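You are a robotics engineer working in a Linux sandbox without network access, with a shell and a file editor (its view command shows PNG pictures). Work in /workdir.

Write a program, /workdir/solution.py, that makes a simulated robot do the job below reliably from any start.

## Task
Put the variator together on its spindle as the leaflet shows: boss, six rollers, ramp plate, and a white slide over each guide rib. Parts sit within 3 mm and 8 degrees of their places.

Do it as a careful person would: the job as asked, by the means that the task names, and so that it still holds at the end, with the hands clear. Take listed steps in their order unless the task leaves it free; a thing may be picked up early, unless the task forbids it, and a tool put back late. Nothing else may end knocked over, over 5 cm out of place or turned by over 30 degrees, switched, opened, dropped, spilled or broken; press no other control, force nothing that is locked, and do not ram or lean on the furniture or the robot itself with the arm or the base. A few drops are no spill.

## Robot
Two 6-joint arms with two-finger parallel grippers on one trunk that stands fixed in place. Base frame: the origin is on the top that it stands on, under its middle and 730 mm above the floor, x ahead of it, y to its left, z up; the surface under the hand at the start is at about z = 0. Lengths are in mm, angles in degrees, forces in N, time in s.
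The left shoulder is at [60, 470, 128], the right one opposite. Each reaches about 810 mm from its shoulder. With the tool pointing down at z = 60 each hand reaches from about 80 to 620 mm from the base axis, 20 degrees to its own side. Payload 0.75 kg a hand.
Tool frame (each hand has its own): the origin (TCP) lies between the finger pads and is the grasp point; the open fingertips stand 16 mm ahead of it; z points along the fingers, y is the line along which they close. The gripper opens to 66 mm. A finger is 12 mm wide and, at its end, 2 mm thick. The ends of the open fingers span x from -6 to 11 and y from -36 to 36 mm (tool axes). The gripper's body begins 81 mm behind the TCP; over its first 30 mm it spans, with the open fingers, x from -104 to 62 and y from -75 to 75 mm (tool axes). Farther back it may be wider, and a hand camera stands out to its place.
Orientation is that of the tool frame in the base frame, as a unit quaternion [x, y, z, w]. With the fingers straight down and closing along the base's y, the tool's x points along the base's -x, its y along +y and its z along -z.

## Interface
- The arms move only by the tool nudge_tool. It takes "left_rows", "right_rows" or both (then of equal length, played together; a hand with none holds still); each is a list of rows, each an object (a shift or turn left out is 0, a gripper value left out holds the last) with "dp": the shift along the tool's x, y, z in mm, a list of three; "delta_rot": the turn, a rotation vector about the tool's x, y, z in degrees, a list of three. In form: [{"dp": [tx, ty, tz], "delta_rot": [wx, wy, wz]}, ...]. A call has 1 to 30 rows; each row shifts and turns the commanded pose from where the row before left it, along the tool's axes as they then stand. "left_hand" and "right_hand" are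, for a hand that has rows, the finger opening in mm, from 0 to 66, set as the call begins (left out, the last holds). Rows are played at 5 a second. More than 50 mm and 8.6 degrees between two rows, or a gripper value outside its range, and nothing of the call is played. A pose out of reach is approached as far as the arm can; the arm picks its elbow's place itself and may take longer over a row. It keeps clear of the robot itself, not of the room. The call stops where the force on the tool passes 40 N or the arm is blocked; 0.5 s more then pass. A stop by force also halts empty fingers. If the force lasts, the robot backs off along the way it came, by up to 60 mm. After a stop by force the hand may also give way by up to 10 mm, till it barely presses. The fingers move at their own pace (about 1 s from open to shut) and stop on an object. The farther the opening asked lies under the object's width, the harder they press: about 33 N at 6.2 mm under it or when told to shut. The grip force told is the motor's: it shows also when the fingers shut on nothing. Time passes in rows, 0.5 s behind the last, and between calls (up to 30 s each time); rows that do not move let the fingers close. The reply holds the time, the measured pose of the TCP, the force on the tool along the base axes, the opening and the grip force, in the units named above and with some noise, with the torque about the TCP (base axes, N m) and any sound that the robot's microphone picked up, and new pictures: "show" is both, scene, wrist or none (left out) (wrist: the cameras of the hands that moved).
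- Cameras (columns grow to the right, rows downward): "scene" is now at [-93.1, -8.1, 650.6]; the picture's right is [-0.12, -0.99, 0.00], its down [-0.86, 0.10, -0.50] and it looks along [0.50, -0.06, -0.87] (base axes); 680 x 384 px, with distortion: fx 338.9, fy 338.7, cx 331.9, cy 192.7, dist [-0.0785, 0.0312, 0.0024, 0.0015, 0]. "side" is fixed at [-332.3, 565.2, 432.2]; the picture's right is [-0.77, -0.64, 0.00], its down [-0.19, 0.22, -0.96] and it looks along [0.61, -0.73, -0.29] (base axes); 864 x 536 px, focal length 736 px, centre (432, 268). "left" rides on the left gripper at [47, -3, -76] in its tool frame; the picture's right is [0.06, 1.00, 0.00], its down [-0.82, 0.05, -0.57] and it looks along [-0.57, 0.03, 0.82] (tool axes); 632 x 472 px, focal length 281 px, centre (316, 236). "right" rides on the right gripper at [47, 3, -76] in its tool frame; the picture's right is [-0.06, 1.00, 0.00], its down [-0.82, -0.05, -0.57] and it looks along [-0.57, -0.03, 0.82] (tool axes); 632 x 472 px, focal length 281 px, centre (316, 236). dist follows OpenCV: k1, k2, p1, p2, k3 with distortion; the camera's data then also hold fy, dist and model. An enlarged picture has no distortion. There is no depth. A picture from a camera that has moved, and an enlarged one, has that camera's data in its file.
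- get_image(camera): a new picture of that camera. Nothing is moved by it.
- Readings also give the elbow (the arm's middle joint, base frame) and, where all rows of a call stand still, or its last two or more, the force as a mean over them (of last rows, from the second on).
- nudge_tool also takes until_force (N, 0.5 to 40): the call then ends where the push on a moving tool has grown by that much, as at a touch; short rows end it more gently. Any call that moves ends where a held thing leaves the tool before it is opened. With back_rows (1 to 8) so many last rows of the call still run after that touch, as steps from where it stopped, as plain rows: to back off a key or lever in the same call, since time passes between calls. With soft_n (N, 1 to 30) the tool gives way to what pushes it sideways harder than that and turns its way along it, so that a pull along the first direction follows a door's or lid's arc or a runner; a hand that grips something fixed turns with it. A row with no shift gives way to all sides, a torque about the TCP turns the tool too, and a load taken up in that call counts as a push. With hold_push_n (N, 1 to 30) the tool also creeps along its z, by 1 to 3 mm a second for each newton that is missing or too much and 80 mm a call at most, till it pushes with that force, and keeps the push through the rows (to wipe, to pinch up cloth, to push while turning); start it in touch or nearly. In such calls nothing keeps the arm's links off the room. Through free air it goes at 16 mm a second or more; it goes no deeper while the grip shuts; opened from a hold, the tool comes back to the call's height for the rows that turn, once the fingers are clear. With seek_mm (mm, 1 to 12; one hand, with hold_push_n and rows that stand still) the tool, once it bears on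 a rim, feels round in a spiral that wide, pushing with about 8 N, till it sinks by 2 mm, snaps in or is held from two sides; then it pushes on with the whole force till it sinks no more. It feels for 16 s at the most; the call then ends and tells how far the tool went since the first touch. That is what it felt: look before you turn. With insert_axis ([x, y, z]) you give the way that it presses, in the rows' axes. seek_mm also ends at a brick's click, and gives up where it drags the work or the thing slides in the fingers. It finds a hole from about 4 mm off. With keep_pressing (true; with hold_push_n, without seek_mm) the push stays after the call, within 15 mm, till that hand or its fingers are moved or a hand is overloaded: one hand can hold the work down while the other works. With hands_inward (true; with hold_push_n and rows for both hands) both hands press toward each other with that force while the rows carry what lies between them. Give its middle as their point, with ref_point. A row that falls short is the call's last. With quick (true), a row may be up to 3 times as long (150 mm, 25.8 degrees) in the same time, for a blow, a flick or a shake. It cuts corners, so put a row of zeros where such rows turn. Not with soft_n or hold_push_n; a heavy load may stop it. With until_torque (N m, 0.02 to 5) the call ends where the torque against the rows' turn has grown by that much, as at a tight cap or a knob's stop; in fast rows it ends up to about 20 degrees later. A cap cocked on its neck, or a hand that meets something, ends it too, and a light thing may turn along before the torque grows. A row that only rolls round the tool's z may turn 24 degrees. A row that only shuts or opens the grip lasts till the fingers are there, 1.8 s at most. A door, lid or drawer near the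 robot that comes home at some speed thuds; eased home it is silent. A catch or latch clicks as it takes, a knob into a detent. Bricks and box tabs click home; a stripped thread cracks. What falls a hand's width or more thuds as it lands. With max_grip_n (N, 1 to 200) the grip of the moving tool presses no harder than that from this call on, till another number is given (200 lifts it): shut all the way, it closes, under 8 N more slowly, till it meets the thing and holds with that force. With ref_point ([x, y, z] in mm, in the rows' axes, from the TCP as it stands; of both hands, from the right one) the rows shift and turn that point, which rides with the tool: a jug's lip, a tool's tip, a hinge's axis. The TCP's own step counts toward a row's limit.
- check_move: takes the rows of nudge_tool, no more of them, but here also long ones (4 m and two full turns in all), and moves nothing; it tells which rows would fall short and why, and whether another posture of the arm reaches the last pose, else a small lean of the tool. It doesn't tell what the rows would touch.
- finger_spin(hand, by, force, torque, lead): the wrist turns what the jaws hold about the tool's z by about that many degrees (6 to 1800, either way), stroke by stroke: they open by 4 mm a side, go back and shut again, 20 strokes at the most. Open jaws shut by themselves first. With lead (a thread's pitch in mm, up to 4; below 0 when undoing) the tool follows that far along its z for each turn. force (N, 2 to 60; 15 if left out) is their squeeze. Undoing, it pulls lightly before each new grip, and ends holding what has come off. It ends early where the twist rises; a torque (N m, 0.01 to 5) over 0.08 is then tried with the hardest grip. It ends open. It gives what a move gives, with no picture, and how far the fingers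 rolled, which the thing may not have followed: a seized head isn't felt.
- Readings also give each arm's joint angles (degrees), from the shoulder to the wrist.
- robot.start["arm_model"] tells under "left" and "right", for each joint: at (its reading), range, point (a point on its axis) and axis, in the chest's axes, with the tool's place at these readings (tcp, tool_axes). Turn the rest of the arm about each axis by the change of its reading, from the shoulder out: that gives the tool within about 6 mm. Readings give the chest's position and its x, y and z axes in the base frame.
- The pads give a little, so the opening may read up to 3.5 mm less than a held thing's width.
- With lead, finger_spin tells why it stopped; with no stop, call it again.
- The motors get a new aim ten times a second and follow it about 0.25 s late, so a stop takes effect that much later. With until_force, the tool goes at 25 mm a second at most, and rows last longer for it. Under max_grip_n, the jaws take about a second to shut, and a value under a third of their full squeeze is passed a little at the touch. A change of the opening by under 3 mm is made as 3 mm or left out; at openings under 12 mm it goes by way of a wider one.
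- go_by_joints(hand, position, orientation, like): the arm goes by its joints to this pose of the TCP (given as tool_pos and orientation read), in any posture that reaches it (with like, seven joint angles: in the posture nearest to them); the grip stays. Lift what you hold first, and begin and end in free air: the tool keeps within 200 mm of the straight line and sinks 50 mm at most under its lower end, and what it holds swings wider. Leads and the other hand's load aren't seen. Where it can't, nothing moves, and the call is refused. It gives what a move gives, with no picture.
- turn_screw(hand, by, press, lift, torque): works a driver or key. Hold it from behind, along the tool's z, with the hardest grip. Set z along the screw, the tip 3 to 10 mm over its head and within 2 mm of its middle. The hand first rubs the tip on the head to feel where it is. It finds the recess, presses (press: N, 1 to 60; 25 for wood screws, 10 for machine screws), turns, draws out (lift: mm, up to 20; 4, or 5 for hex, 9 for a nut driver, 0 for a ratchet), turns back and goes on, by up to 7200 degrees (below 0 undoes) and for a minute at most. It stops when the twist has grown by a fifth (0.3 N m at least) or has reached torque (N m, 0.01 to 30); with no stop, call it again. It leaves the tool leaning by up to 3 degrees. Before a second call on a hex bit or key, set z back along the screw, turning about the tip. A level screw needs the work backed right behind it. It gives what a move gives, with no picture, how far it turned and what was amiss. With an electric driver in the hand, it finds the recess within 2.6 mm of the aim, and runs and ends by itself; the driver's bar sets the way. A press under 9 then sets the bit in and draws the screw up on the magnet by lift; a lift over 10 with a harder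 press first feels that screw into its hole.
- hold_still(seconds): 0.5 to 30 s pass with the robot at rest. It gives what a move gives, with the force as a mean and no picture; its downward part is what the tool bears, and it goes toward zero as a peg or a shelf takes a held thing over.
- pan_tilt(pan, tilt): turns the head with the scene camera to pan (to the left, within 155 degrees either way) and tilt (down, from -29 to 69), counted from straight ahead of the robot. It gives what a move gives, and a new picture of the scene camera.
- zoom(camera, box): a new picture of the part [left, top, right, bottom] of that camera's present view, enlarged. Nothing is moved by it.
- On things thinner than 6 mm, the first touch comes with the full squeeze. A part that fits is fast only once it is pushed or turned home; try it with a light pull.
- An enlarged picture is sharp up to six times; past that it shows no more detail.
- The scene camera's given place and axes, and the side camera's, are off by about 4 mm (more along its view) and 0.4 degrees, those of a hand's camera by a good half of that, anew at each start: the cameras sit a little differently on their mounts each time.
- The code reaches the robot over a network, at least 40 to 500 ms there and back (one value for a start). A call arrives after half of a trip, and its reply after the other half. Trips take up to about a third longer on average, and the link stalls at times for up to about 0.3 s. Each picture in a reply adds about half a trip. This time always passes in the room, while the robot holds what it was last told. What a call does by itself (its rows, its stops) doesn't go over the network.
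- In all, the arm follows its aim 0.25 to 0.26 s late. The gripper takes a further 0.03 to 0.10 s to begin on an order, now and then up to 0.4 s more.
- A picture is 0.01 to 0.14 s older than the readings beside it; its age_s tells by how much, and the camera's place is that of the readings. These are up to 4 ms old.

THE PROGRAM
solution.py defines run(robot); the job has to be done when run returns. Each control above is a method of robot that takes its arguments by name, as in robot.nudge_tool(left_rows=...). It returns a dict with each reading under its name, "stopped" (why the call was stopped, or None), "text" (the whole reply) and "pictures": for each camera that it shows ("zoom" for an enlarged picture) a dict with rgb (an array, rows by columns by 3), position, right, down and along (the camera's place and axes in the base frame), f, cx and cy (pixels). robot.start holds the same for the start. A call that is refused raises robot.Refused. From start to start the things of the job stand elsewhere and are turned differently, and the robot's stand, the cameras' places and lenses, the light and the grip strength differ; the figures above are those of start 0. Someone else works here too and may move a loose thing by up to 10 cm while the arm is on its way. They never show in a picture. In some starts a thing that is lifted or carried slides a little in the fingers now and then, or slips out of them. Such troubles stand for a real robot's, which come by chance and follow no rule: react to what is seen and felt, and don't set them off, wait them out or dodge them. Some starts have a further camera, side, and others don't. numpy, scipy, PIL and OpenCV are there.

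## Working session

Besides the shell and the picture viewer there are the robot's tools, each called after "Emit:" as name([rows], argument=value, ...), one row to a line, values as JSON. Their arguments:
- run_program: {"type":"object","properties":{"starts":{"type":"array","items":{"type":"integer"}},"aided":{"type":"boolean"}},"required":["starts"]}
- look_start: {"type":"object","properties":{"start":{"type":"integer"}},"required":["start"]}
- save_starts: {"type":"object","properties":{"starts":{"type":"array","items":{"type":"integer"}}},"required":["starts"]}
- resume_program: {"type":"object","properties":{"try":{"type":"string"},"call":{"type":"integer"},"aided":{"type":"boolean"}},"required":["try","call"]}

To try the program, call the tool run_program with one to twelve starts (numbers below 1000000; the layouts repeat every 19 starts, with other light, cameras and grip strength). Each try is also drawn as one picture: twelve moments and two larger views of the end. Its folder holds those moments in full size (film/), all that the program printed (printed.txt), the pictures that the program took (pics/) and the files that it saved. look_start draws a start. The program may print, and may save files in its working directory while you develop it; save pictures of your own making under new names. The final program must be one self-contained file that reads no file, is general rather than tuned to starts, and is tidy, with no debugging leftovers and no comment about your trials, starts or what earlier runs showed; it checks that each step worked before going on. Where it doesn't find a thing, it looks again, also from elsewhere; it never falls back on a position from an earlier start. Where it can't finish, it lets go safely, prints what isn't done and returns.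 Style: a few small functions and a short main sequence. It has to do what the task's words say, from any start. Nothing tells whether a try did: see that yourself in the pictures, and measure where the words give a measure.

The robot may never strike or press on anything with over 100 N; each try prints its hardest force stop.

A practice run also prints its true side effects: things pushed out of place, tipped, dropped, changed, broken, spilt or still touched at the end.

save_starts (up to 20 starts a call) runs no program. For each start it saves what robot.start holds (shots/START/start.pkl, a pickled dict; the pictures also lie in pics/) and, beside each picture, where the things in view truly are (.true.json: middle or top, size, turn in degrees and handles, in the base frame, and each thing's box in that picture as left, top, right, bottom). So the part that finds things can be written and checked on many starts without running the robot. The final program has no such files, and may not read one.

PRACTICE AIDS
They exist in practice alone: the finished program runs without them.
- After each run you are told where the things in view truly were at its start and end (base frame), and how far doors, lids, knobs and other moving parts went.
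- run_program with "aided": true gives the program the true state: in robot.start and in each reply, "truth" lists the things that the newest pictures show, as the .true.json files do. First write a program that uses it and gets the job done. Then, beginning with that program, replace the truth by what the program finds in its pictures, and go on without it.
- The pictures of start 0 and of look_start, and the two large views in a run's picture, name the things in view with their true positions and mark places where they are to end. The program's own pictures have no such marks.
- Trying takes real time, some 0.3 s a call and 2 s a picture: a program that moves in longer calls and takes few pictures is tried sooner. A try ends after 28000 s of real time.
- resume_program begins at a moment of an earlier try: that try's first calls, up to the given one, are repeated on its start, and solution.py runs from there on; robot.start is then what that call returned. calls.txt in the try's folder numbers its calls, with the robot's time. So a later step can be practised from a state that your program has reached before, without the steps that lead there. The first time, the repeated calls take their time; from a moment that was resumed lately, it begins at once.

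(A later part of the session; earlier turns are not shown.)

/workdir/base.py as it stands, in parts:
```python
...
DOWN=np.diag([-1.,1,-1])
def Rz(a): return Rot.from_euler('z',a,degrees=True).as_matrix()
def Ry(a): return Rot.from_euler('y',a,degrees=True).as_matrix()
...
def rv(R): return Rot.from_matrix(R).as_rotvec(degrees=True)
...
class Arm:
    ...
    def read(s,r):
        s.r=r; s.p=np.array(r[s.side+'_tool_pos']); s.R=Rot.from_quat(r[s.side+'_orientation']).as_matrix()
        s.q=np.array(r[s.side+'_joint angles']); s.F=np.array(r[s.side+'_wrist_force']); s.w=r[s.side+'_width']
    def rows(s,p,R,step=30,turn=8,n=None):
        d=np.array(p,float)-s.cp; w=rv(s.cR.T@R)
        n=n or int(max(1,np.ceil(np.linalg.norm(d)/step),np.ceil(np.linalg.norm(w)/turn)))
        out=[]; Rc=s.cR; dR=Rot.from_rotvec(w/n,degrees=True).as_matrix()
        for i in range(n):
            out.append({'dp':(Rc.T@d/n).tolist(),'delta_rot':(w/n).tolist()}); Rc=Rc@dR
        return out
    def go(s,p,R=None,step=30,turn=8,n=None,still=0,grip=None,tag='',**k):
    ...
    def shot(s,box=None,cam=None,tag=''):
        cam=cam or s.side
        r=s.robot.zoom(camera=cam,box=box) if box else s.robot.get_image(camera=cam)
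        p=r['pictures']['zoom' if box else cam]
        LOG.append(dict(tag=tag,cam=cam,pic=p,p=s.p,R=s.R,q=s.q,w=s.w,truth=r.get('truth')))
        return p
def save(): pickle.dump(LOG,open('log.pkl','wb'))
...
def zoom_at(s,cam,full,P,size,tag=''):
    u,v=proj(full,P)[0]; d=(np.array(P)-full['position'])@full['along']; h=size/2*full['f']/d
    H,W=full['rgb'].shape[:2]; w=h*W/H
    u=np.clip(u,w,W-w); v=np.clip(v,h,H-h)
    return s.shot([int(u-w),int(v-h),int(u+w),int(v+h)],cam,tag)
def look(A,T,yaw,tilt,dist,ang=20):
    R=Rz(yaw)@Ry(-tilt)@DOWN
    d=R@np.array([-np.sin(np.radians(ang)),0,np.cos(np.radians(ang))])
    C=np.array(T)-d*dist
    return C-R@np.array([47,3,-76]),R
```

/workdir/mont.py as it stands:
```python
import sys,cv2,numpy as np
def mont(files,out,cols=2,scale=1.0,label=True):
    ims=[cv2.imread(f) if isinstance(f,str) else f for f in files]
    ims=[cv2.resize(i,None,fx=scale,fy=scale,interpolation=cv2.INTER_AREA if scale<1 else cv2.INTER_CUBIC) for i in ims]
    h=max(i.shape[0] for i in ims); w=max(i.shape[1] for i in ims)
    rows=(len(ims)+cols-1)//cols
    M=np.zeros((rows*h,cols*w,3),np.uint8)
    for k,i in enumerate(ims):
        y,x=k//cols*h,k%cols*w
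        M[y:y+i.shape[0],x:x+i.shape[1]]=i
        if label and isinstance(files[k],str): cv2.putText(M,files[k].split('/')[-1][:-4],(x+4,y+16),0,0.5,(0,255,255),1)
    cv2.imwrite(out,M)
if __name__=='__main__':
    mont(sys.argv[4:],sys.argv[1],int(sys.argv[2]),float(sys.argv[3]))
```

View /workdir/v/a.png

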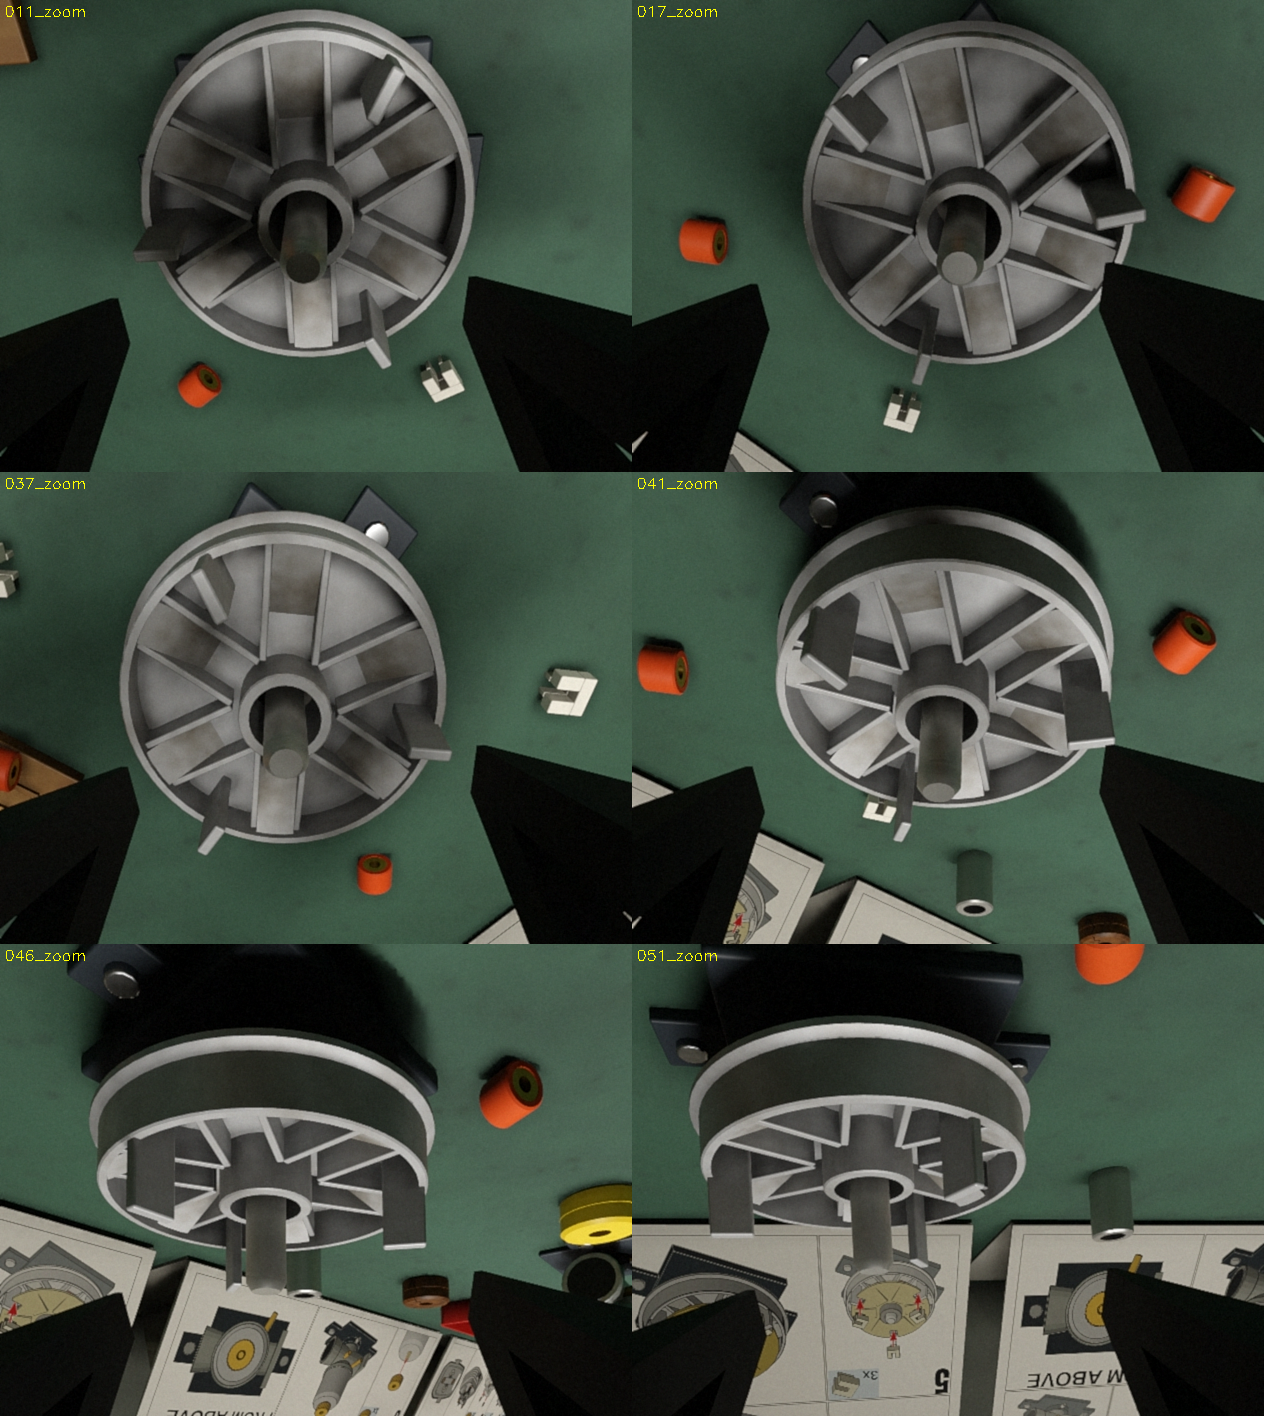

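```bash
cd /workdir; cat > fitlib.py <<'E'
import numpy as np, cv2, json
from scipy.spatial.transform import Rotation as Rot
from scipy.spatial import ConvexHull
np.set_printoptions(precision=2,suppress=True,linewidth=170)
def pose(p=(0,0,0),R=None):
    T=np.eye(4); T[:3,3]=p
    if R is not None: T[:3,:3]=R
    return T
def rot(ax,a): return pose(R=Rot.from_euler(ax,a,degrees=True).as_matrix())
def twist(v): return pose(v[:3],Rot.from_rotvec(v[3:],degrees=True).as_matrix())
def untwist(T): return np.r_[T[:3,3],Rot.from_matrix(T[:3,:3]).as_rotvec(degrees=True)]
inv=np.linalg.inv
def app(T,P): return np.asarray(P)@T[:3,:3].T+T[:3,3]
def loadpic(path):
    j=json.load(open(path[:-4]+'.json')); j={k:(np.array(v) if isinstance(v,list) else v) for k,v in j.items()}
    j['rgb']=cv2.imread(path)[:,:,::-1].copy(); return j
class View:
    def __init__(s,pic):
        s.rgb=pic['rgb']; s.f=pic['f']; s.c=np.array([pic['cx'],pic['cy']])-0.5
        s.T=pose(pic['position'],Rot.from_matrix(np.array([pic['right'],pic['down'],pic['along']]).T).as_matrix())
        s.img=cv2.GaussianBlur(np.log(s.rgb.astype(np.float32)+25),(0,0),0.7)
    def px(s,P): return s.c+s.f*P[...,:2]/P[...,2:]
class Shape:
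    def __init__(s): s.P=[]; s.D=[]; s.sides=[]; s.hulls=[]; s.tubes=[]; s.G=[]; s.g=0
    def line(s,a,b,n=None,gap=1.5):
        a=np.array(a,float); b=np.array(b,float); L=np.linalg.norm(b-a); n=n or max(1,int(round(L/gap)))
        for t in (np.arange(n)+.5)/n: s.P.append(a+t*(b-a)); s.D.append((b-a)/L)
    def ring(s,r,z,n):
        for a in np.arange(n)*2*np.pi/n: s.P.append([r*np.cos(a),r*np.sin(a),z]); s.D.append([-np.sin(a),np.cos(a),0])
    def hull(s,pts):
        s.hulls.append(np.unique(ConvexHull(pts).equations.round(6),axis=0))
    def pts(s,eye):
        P=[np.array(s.P)]; D=[np.array(s.D)]
        d=np.hypot(*eye[:2]); a0=np.arctan2(eye[1],eye[0])
        for r,z0,z1,n in s.sides:
            for sg in (-1,1):
                a=a0+sg*np.arccos(min(1,r/d)); z=z0+(z1-z0)*(np.arange(n)+.5)/n
                P.append(np.c_[np.full(n,r*np.cos(a)),np.full(n,r*np.sin(a)),z]); D.append(np.tile([0,0,1.],(n,1)))
        return np.vstack(P),np.vstack(D)
    def hidden(s,P,eye,m=0.25):
        V=eye-P; hid=np.zeros(len(P),bool)
        with np.errstate(all='ignore'):
            for H in s.hulls:
                a=P@H[:,:3].T+H[:,3]+m; b=V@H[:,:3].T+1e-12; t=-a/b
                hid|=np.where(b<0,t,0).max(1).clip(0)<np.where(b>0,t,1).min(1).clip(None,1)
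            A=(V[:,:2]**2).sum(1)+1e-9; B=(V[:,:2]*P[:,:2]).sum(1); C=(P[:,:2]**2).sum(1)
            for ri,ro,z0,z1 in s.tubes:
                ta,tb=(z0+m-P[:,2])/V[:,2],(z1-m-P[:,2])/V[:,2]
                t0,t1=np.minimum(ta,tb).clip(0),np.maximum(ta,tb).clip(None,1)
                r2=lambda t:A*t*t+2*B*t+C
                hid|=(t0<t1)&(r2(np.clip(-B/A,t0,t1))<(ro-m)**2)&(np.maximum(r2(t0),r2(t1))>((ri+m)**2 if ri else -1))
        return hid
def profiles(view,uv,nrm,reach,along=2):
    s=np.arange(-reach-1,reach+1.01,0.5); tan=nrm[:,::-1]*[-1,1]; acc=0
    for k in (-along,0,along):
        xy=(uv[:,None]+k*tan[:,None]+s[None,:,None]*nrm[:,None]).astype(np.float32)
        acc=acc+cv2.remap(view.img,xy[...,0],xy[...,1],cv2.INTER_LINEAR,borderMode=cv2.BORDER_REPLICATE)
    return s[2:-2],np.linalg.norm(acc[:,4:]-acc[:,:-4],axis=2)/3
def match(view,shape,T,sig,mask=None):
    eye=inv(T)[:3,3]; P,D=shape.pts(eye); Q=app(T,P); uv=view.px(Q); tan=view.px(app(T,P+.1*D))-uv
    L=np.linalg.norm(tan,axis=1); nrm=tan[:,::-1]*[1,-1]/(L[:,None]+1e-9); H,W=view.rgb.shape[:2]
    ok=~shape.hidden(P,eye)&(uv>3).all(1)&(uv<[W-4,H-4]).all(1)&(L>0.3*.1*view.f/Q[:,2])
    if mask is not None: ok[ok]&=~mask[uv[ok,1].round().astype(int),uv[ok,0].round().astype(int)]
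    idx=np.flatnonzero(ok); uv=uv[ok]; nrm=nrm[ok]
    s,g=profiles(view,uv,nrm,int(3*sig+2))
    pk=np.zeros_like(g); pk[:,1:-1]=np.where((g[:,1:-1]>=g[:,:-2])&(g[:,1:-1]>g[:,2:]),g[:,1:-1],0)
    st=pk**2/(pk**2+0.15**2); w=st*np.exp(-.5*(s/sig)**2); k=w.argmax(1).clip(1,len(s)-2); i=np.arange(len(k))
    a,b,c=g[i,k-1],g[i,k],g[i,k+1]; off=s[k]+0.5*np.clip(.5*(a-c)/(a-2*b+c-1e-9),-.5,.5)
    return idx,uv,nrm,off,w[i,k]
def fit(view,shape,T,sigs=(6,4,3,2,1.5,1,1),mask=None,prior=(20,20,20,10,10,10)):
    T0=T.copy()
    for sig in sigs:
      for it in range(2):
        idx,uv,nrm,off,w=match(view,shape,T,sig,mask); P=shape.pts(inv(T)[:3,3])[0][idx]
        J=np.stack([((view.px(app(T@twist(e*.01),P))-uv)*nrm).sum(1)/.01 for e in np.eye(6)],1)
        W=np.diag(1/np.array(prior,float)**2)*sig**2
        T=T@twist(np.linalg.solve(J.T@(J*w[:,None])+W,J.T@(w*off)-W@untwist(inv(T0)@T)))
    return T,w.mean()
def shift_search(view,shape,T,reach,mask=None,blur=1.5):
    idx,uv,nrm,_,_=match(view,shape,T,1,mask)
    im=cv2.GaussianBlur(view.img,(0,0),blur*.5); gx=cv2.Sobel(im,cv2.CV_32F,1,0)/4; gy=cv2.Sobel(im,cv2.CV_32F,0,1)/4
    E=[]
    for a in np.arange(8)*np.pi/8:
        g=((gx*np.cos(a)+gy*np.sin(a))**2).sum(2); h=((gx*np.sin(a)-gy*np.cos(a))**2).sum(2)
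        E.append(np.pad(cv2.GaussianBlur(g/(g+4*h+.1**2),(0,0),blur),reach))
    k=np.round(np.arctan2(nrm[:,1],nrm[:,0])/(np.pi/8)).astype(int)%8; S=0
    for (u,v),kk in zip(uv.round().astype(int),k): S=S+E[kk][v:v+2*reach+1,u:u+2*reach+1]
    dv,du=np.array(np.unravel_index(S.argmax(),S.shape))-reach
    a=T[:3,3]/np.linalg.norm(T[:3,3]); b=np.r_[(view.px(T[:3,3])+[du,dv]-view.c)/view.f,1]; b/=np.linalg.norm(b)
    return pose(R=Rot.from_rotvec(np.cross(a,b)).as_matrix())@T,S.max()/len(k)
def draw(view,shape,T,sc=2,im=None,col=(0,255,255),crop=False):
    if im is None: im=cv2.resize(view.rgb[:,:,::-1],None,fx=sc,fy=sc,interpolation=cv2.INTER_CUBIC)
    idx,uv,nrm,off,w=match(view,shape,T,1)
    for p,ww in zip(uv,w): cv2.circle(im,tuple((((p+.5)*sc-.5)*16).round().astype(int)),16,col if ww>.3 else (0,0,255),-1,cv2.LINE_AA,4)
    if crop:
        a=((uv.min(0)-15)*sc).astype(int).clip(0); b=((uv.max(0)+15)*sc).astype(int); im=im[a[1]:b[1],a[0]:b[0]]
    return im
def bundle(views,Ts,make,d,free,sigs,masks=None,fixed=()):
    masks=masks or [None]*len(views)
    for sig in sigs:
        sh=make(d); shs=[make({**d,k:d[k]+.01}) for k in free]; n=len(free)+6*len(views); A=np.eye(n)*.3; b=np.zeros(n); rs=[]
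        for i,(v,T) in enumerate(zip(views,Ts)):
            eye=inv(T)[:3,3]; idx,uv,nrm,off,w=match(v,sh,T,sig,masks[i]); P=sh.pts(eye)[0][idx]; J=np.zeros((len(idx),n))
            for j,s2 in enumerate(shs): J[:,j]=((v.px(app(T,s2.pts(eye)[0][idx]))-uv)*nrm).sum(1)/.01
            if i not in fixed:
                for j,e in enumerate(np.eye(6)): J[:,len(free)+6*i+j]=((v.px(app(T@twist(e*.01),P))-uv)*nrm).sum(1)/.01
            A+=J.T@(J*w[:,None]); b+=J.T@(w*off); rs.append(w.mean())
        x=np.linalg.solve(A,b)
        for j,k in enumerate(free): d[k]+=x[j]
        for i in range(len(views)): Ts[i]=Ts[i]@twist(x[len(free)+6*i:][:6])
    print(np.array(rs)); print({k:round(float(v),2) for k,v in d.items()})
E
cat > pul.py <<'E'
from fitlib import *
D0=dict(ro=55.5,ri=53,zr=45,rf=57.8,zf=28.5,zf0=26.5,ho=15.8,hi=12.4,zh=49,sr=7.2,st=4.7,zs=79,zc=75,r0=37.5,r1=51.5,rt=1.7,zt=73,wi=7.7,wo=9.7,w0=17,w1=51,zw0=39,zw1=45,kr=30,zk=29)
def make(d):
    g=type('o',(),d); s=Shape()
    s.ring(g.ro,g.zr,120); s.ring(g.ri,g.zr,120); s.ring(g.rf,g.zf,120); s.ring(g.rf,g.zf0,120); s.ring(g.ro,g.zf,120)
    s.ring(g.ho,g.zh,48); s.ring(g.hi,g.zh,48); s.ring(g.st,g.zs,24); s.ring(g.sr,g.zc,24)
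    s.sides+=[(g.sr,g.zh,g.zc,14),(g.ro,g.zf,g.zr,8),(g.ho,g.zw0,g.zh,5)]
    s.tubes+=[(g.ri,g.ro,g.zf,g.zr),(0,g.rf,g.zf0,g.zf),(g.hi,g.ho,g.zf,g.zh),(0,g.sr,0,g.zc),(0,g.st+.8,g.zc,g.zs-1)]
    for k in range(3):
        T=rot('z',120*k); c=[(g.r0,-g.rt),(g.r1,-g.rt),(g.r1,g.rt),(g.r0,g.rt)]
        for j in range(4):
            s.line(app(T,[*c[j],g.zt]),app(T,[*c[j-1],g.zt]),n=8 if j%2 else 2); s.line(app(T,[*c[j],g.zt]),app(T,[*c[j],g.zr-5]),n=14)
        s.hull(app(T,[[*p,z] for p in c for z in (g.zf,g.zt)]))
    for k in range(6):
        T=rot('z',60*k+30)
        for sg in (-1,1):
            for y in (g.wi,g.wo): s.line(app(T,[20,sg*y,g.zw0]),app(T,[48,sg*y,g.zw1]),n=12)
            s.hull(app(T,[[x,sg*y,z] for y in (g.wi,g.wo) for x,z in ((17,g.zf),(51,g.zf),(20,g.zw0),(48,g.zw1))]))
        s.line(app(T,[g.kr,-g.wi,g.zk]),app(T,[g.kr,g.wi,g.zk]),n=6)
    return s
if __name__=='__main__':
    from mont import mont
    import pickle
    V=[View(loadpic(f'runs/004_start1/pics/{n:03d}_zoom.png')) for n in (1,2,11,17,21,27,32,37,41,46,51)]
    d=dict(D0); sh=make(d)
    best=max((shift_search(V[0],sh,inv(V[0].T)@pose([338,-118,0])@rot('z',a),60)+(a,) for a in range(0,120,4)),key=lambda x:x[1]); print(best[1:])
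    T,q=fit(V[0],sh,best[0],prior=(20,20,3,.5,.5,10)); W=V[0].T@T; print(untwist(W),q)
    Ts=[]
    for v in V:
        T,s=shift_search(v,sh,inv(v.T)@W,90,blur=2.5); T,q=fit(v,sh,T); Ts.append(T); print(round(s,2),round(q,2),untwist(v.T@T))
    mont([draw(v,sh,T,1.5,crop=True) for v,T in list(zip(V,Ts))[:4]],'v/a.png',2)
    pickle.dump((V,Ts),open('pul.pkl','wb'))
E
python3 pul.py
```

```text
(np.float64(0.4963444803216127), 32)
[ 338.15 -119.24    5.91   -0.35   -0.52   30.33] 0.474898365303201
0.49 0.48 [ 338.2  -119.26    5.91   -0.43   -0.64   29.97]
0.36 0.35 [ 347.85 -131.04   -1.55   -0.73   -0.22   29.68]
0.46 0.48 [ 328.51 -120.03   -1.4     3.14    2.91   31.07]
0.43 0.53 [ 327.88 -115.67   -0.59    3.86    2.71   30.24]
0.42 0.53 [ 323.21 -113.2     0.87    4.32    3.07   30.62]
0.4 0.38 [ 323.5  -117.86    3.12    2.8     2.46   29.78]
0.43 0.53 [ 327.54 -115.54   -0.43    3.94    2.85   30.18]
0.39 0.39 [ 326.49 -124.24   -0.56   -1.85    2.06   30.53]
0.4 0.41 [ 336.54 -119.55   -0.76    2.73    1.52   29.09]
0.38 0.32 [ 347.13 -131.13    2.26    0.02    1.06   28.88]
0.38 0.28 [ 340.31 -148.33   -5.81   -3.22    2.63   27.18]
```

View /workdir/v/a.png

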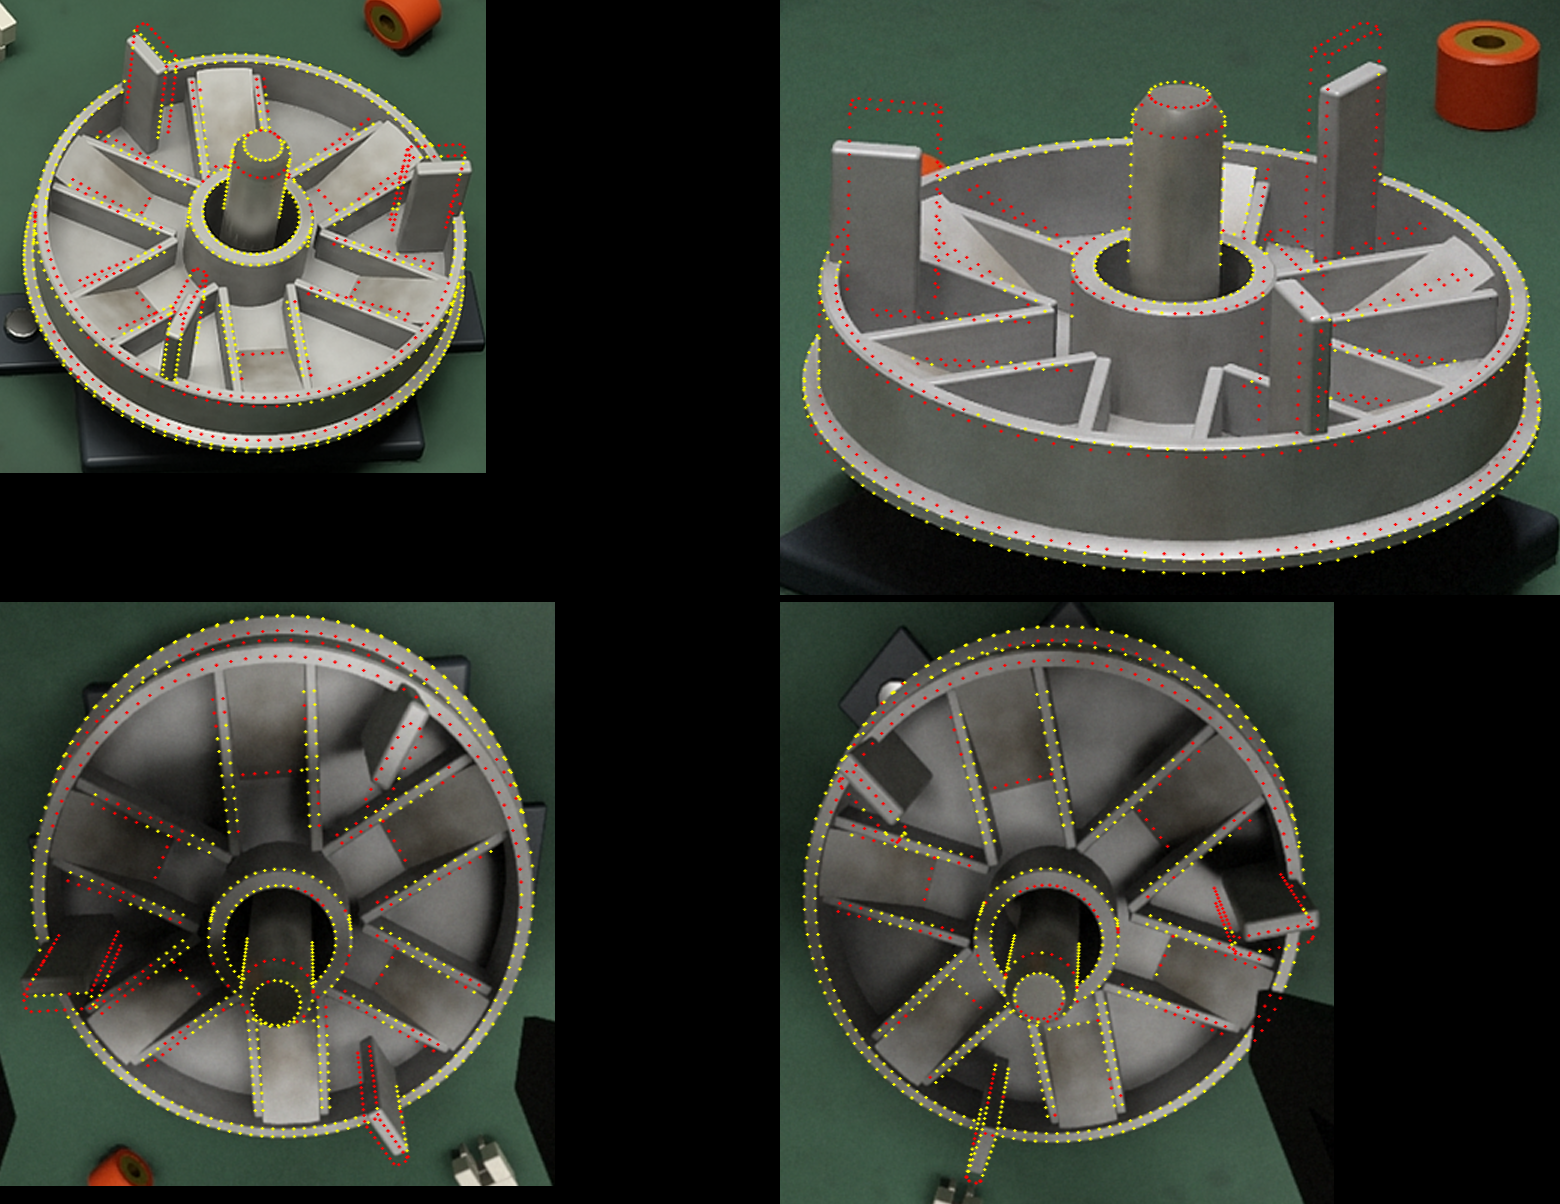

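```bash
cd /workdir; cat > t1.py <<'E'
from pul import *
import pickle
from mont import mont
V,Ts=pickle.load(open('pul.pkl','rb'))
d=dict(D0); d.update(zt=65.5,r0=39.5,r1=54,zw0=39,zw1=39,zr=44,rf=57.6,zf=29.5,zf0=27.5)
sh=make(d)
Ts=[fit(v,sh,T)[0] for v,T in zip(V,Ts)]
free=[k for k in d if k not in('ro','zr')]
bundle(V,Ts,make,d,free,[4,4,3,3,2,2,2,1.5,1.5,1,1,1])
sh=make(d)
for v,T in zip(V,Ts): print(untwist(v.T@T))
mont([draw(V[i],sh,Ts[i],1.5,crop=True) for i in (1,2,8,9)],'v/a.png',2)
pickle.dump((V,Ts,d),open('pul2.pkl','wb'))
E
python3 t1.py
```

```text
[0.75 0.63 0.76 0.77 0.75 0.42 0.77 0.35 0.7  0.65 0.64]
{'ro': 55.5, 'ri': 52.64, 'zr': 44.0, 'rf': 58.2, 'zf': 28.73, 'zf0': 26.76, 'ho': 16.15, 'hi': 12.21, 'zh': 47.2, 'sr': 7.11, 'st': 5.02, 'zs': 76.69, 'zc': 73.23, 'r0': 40.64, 'r1': 54.3, 'rt': 1.85, 'zt': 63.62, 'wi': 7.75, 'wo': 9.89, 'w0': 17.0, 'w1': 51.0, 'zw0': 38.86, 'zw1': 38.91, 'kr': 29.42, 'zk': 28.18}
[ 337.95 -119.13    7.37    0.07   -0.16   30.25]
[ 348.05 -131.23   -0.28   -0.14   -0.07   30.03]
[ 328.74 -120.02   -0.48    3.43    3.38   30.55]
[ 328.11 -115.7     0.36    3.44    3.23   30.39]
[ 323.19 -113.19    2.07    3.69    3.09   30.56]
[ 324.83 -117.05    3.69    2.86    0.33   30.81]
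[ 327.81 -115.6     0.53    3.47    3.27   30.38]
[ 329.   -126.46   -2.38   -5.69   -1.06   31.3 ]
[ 336.44 -119.68    0.72    2.38    2.3    29.14]
[ 351.08 -128.34    1.79    1.29    1.12   27.21]
[ 344.22 -146.6    -7.61   -0.72    3.4    27.2 ]
```

View /workdir/v/a.png

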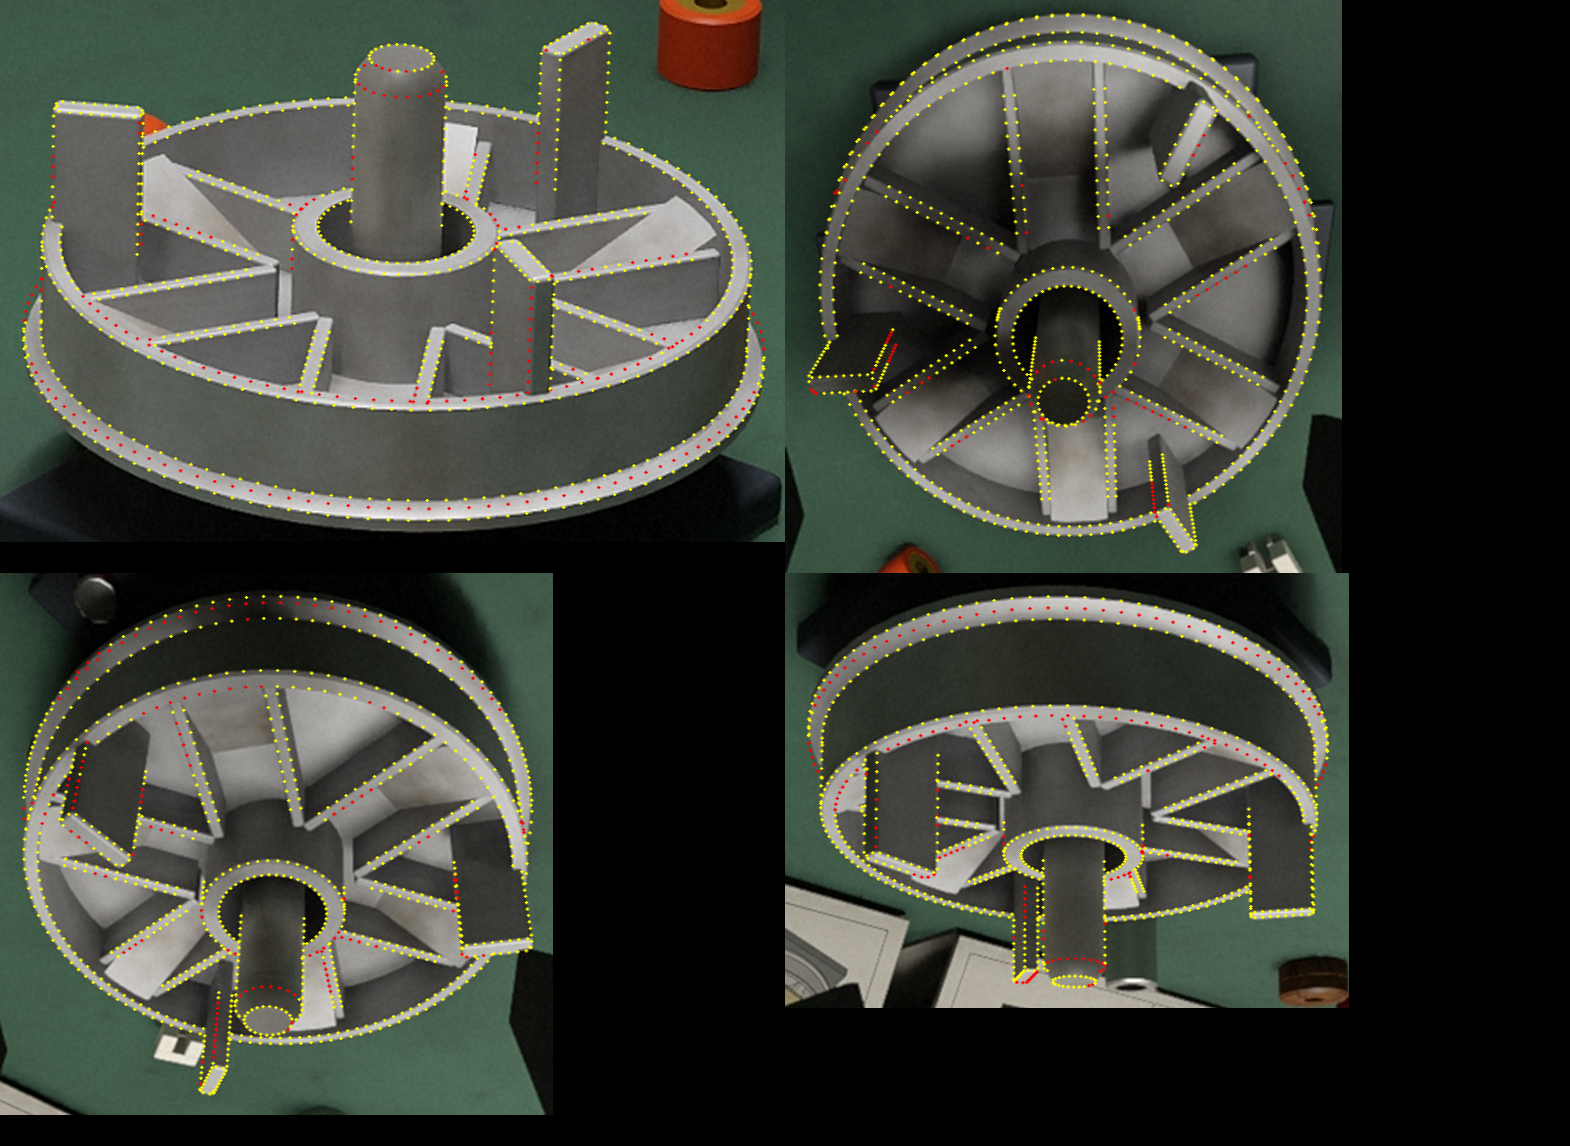

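```bash
cd /workdir
cat > exp.py <<'E'
def run(robot):
    A=Arm(robot,'right')
    def chk(p,R):
        r=robot.check_move(right_rows=A.rows(p,R,n=1)); print('CHECK',np.array(p),r['text'][:700].replace('\n',' | '),[k for k in r])
    def J(p,R,**k):
        r=robot.go_by_joints(hand='right',position=list(map(float,p)),orientation=Rot.from_matrix(R).as_quat().tolist(),**k)
        A.cp=np.array(p,float); A.cR=R; A.read(r); print('J',r['time'],A.cp,'err',A.p-A.cp,rv(A.R@A.cR.T),A.q,r['stopped'])
    A.go([276,-196,150],Rz(50)@Ry(-50)@DOWN); print(A.q)
    chk([276,-196,95],A.cR)
    r=A.go([276,-196,95]); print(r['text'])
    A.go(A.cp); A.go(A.cp+[0,0,10]);A.go(A.cp+[0,0,30])
    J([300,-200,160],DOWN); A.go(A.cp)
    for p in ([130,-310,9],[30,-230,9],[117,-327,9],[160,-370,9],[99,-218,9],[83,-174,9],[113,25,9],[503,-300,9],[494,-38,9]): chk(p,DOWN)
    A.go([200,-20,100],Rz(70)@DOWN); A.go([200,-20,40],still=2)
    r=A.go([200,-20,0],step=5,until_force=5); print(r['text'])
    for i in range(2): A.go(A.cp)
    for i in range(6): A.go(A.cp+[0,0,3])
    J([200,-20,100],Rz(70)@DOWN)
    def see(T,sz,yaw,tilt,dist):
        p,R=look(A,T,yaw,tilt,dist)
        J(p+[0,0,40],R); A.go(p,R,still=1)
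        f=A.shot(tag='full'); zoom_at(A,'right',f,T,sz*1.3,'part')
        A.go(p+[0,0,40],R)
    for T,sz,views in [([181,-70,8],40,[(67,0,125),(150,0,125),(67,35,150),(100,35,150)]),([438,-59,8],40,[(30,0,125),(30,30,170)]),([429,-413,7],115,[(0,0,140),(60,0,140),(10,30,170),(10,50,190)]),([437,-181,9],40,[(30,0,125),(30,45,160)])]:
        for v in views:
            try: see(T,sz,*v)
            except robot.Refused as e: print('refused',e)
    save()
E
cat base.py exp.py > solution.py
```

```text
(no output)
```

Emit:
run_program(starts=[1])

```text
start 1: the program ran to its end; ended at 73 s after 89 calls; force stops 0; side effects: none; picture: runs/005_start1/film.png
truly, at the start (base frame, mm): variator boss middle [444.0, 33.0, 19.0], turned 123.0 degrees; ramp plate middle [429.0, -413.0, 7.0], turned -131.0 degrees; roller weight middle [321.0, -430.0, 9.0], turned 3.0 degrees; roller weight middle [205.0, -337.0, 17.0], turned 92.0 degrees; roller weight middle [259.0, -221.0, 17.0], turned 106.0 degrees; roller weight middle [398.0, -297.0, 7.0], turned -143.0 degrees; roller weight middle [437.0, -181.0, 9.0], turned -141.0 degrees; roller weight middle [272.0, -59.0, 9.0], turned -64.0 degrees; plate slide middle [181.0, -70.0, 8.0], turned -23.0 degrees; plate slide middle [231.0, -150.0, 8.0], turned 34.0 degrees; plate slide middle [438.0, -59.0, 8.0], turned -151.0 degrees; rocker carrier middle [395.0, 482.0, 21.0], turned -90.0 degrees; float bowl middle [282.0, 380.0, 22.0], turned -90.0 degrees; scrap tray middle [412.0, 320.0, 12.0], turned -90.0 degrees; lapped cylinder head middle [340.0, 666.0, 76.0], turned -90.0 degrees; roller holder middle [245.0, -285.0, 5.0], turned -91.0 degrees
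truly, at the end (base frame, mm): variator boss middle [444.0, 33.0, 19.0], turned 123.0 degrees; ramp plate middle [429.0, -413.0, 7.0], turned -131.0 degrees; roller weight middle [321.0, -430.0, 9.0], turned 3.0 degrees; roller weight middle [205.0, -337.0, 17.0], turned 92.0 degrees; roller weight middle [259.0, -221.0, 17.0], turned 106.0 degrees; roller weight middle [398.0, -297.0, 7.0], turned -143.0 degrees; roller weight middle [437.0, -181.0, 9.0], turned -141.0 degrees; roller weight middle [272.0, -59.0, 9.0], turned -64.0 degrees; plate slide middle [181.0, -70.0, 8.0], turned -23.0 degrees; plate slide middle [231.0, -150.0, 8.0], turned 34.0 degrees; plate slide middle [438.0, -59.0, 8.0], turned -151.0 degrees; roller holder middle [245.0, -285.0, 5.0], turned -91.0 degrees; leaflet middle [621.0, -240.0, 133.0], turned -90.0 degrees; rocker carrier middle [395.0, 482.0, 21.0], turned -90.0 degrees; float bowl middle [282.0, 380.0, 22.0], turned -90.0 degrees; scrap tray middle [412.0, 320.0, 12.0], turned -90.0 degrees
2.04 -16.76] [-1.75  1.52 -0.47] [ 53.1  17.4   0.   96.6 -17.1  41.9  33.6] None
 right t 46.9 cmd [394.88 -87.36  74.96] err [-0.88 -2.04 -2.26] rot [-0.53  0.49 -0.35] F [0.3 0.4 2.5] w 66.0 
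 right t 48.1 cmd [394.88 -87.36 114.96] err [ -2.58  -4.04 -20.06] rot [-1.97  1.57 -0.17] F [ 0.7 -0.1 -3.9] w 66.0 
J 49.8 [ 428.12 -416.    102.56] err [ -0.62  -0.1  -10.46] [-0.34  1.26  0.11] [  8.4   8.5   0.  105.9  -0.2  67.    8.4] None
 right t 50.9 cmd [ 428.12 -416.     62.56] err [-1.92  0.2  -0.96] rot [-0.11  0.69  0.11] F [1.  0.5 2.2] w 66.0 
 right t 52.2 cmd [ 428.12 -416.    102.56] err [ -4.12  -0.6  -15.06] rot [-0.34  2.18  0.11] F [ 0.8  0.  -2.3] w 66.0 
J 53.7 [ 431.16 -415.26  102.56] err [ -4.56  -0.74 -11.36] [-0.21  1.73 -0.51] [  8.3   8.6   0.  106.    0.   67.2 -51.2] None
 right t 54.9 cmd [ 431.16 -415.26   62.56] err [-2.46 -0.44 -1.46] rot [-0.07  0.36 -0.25] F [-0.1 -0.4  1.9] w 66.0 
 right t 56.1 cmd [ 431.16 -415.26  102.56] err [ -5.06  -1.24 -14.86] rot [-0.36  1.78 -0.25] F [ 0.9  0.  -3.3] w 66.0 
J 57.6 [ 378.78 -424.9   113.96] err [-1.88 -0.1  -6.46] [-0.1   1.39  0.11] [  7.2 -18.    0.  137.7   2.9  31.8  -5.1] None
 right t 58.9 cmd [ 378.78 -424.9    73.96] err [-1.08 -0.4  -1.06] rot [-0.09  0.44 -0.03] F [0.4 0.5 2.9] w 66.0 
 right t 60.1 cmd [ 378.78 -424.9   113.96] err [ -3.08  -0.9  -11.06] rot [-0.2   1.63 -0.04] F [ 0.4 -1.5 -2.7] w 66.0 
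J 62.2 [ 340.78 -431.6    99.14] err [-1.68  1.6  -3.84] [-0.15  0.87  0.47] [  5.4 -30.3   0.  159.8  67.9   4.2 -71.2] None
 right t 63.0 cmd [ 340.78 -431.6    59.14] err [-0.68  1.3  36.36] rot [-0.28  0.6   0.53] F [ 1.3 -0.5  1.1] w 66.0 
 right t 64.0 cmd [ 340.78 -431.6    99.14] err [-0.98  1.2  -3.94] rot [-0.03  0.62  0.27] F [3.8 0.6 0.4] w 66.0 
J 66.4 [ 442.18 -181.47   90.46] err [-2.48 -2.23 -6.46] [-0.24  0.89  0.13] [36.9 27.3  0.  78.9  0.3 74.7  6.6] None
 right t 67.6 cmd [ 442.18 -181.47   50.46] err [-1.18 -1.23 -3.16] rot [-0.12  0.44  0.16] F [0.5 0.1 2.5] w 66.0 
 right t 68.9 cmd [ 442.18 -181.47   90.46] err [ -4.98  -2.93 -20.36] rot [-1.26  2.04  0.16] F [ 0.4  0.1 -3.3] w 66.0 
J 70.9 [ 388.24 -212.62   96.11] err [  0.16  -2.18 -10.41] [-1.12  1.01 -0.75] [ 42.3  -0.7   0.  132.1 -57.7  11.   66.4] None
 right t 72.1 cmd [ 388.24 -212.62   56.11] err [5.16 0.12 9.89] rot [ 2.87  0.19 -2.39] F [ 0.6 -2.8 12.2] w 66.0 
 right t 73.3 cmd [ 388.24 -212.62   96.11] err [ -3.24  -5.78 -14.41] rot [-1.64  1.42  0.23] F [ 1.2 -0.6 -2.9] w 66.0
```

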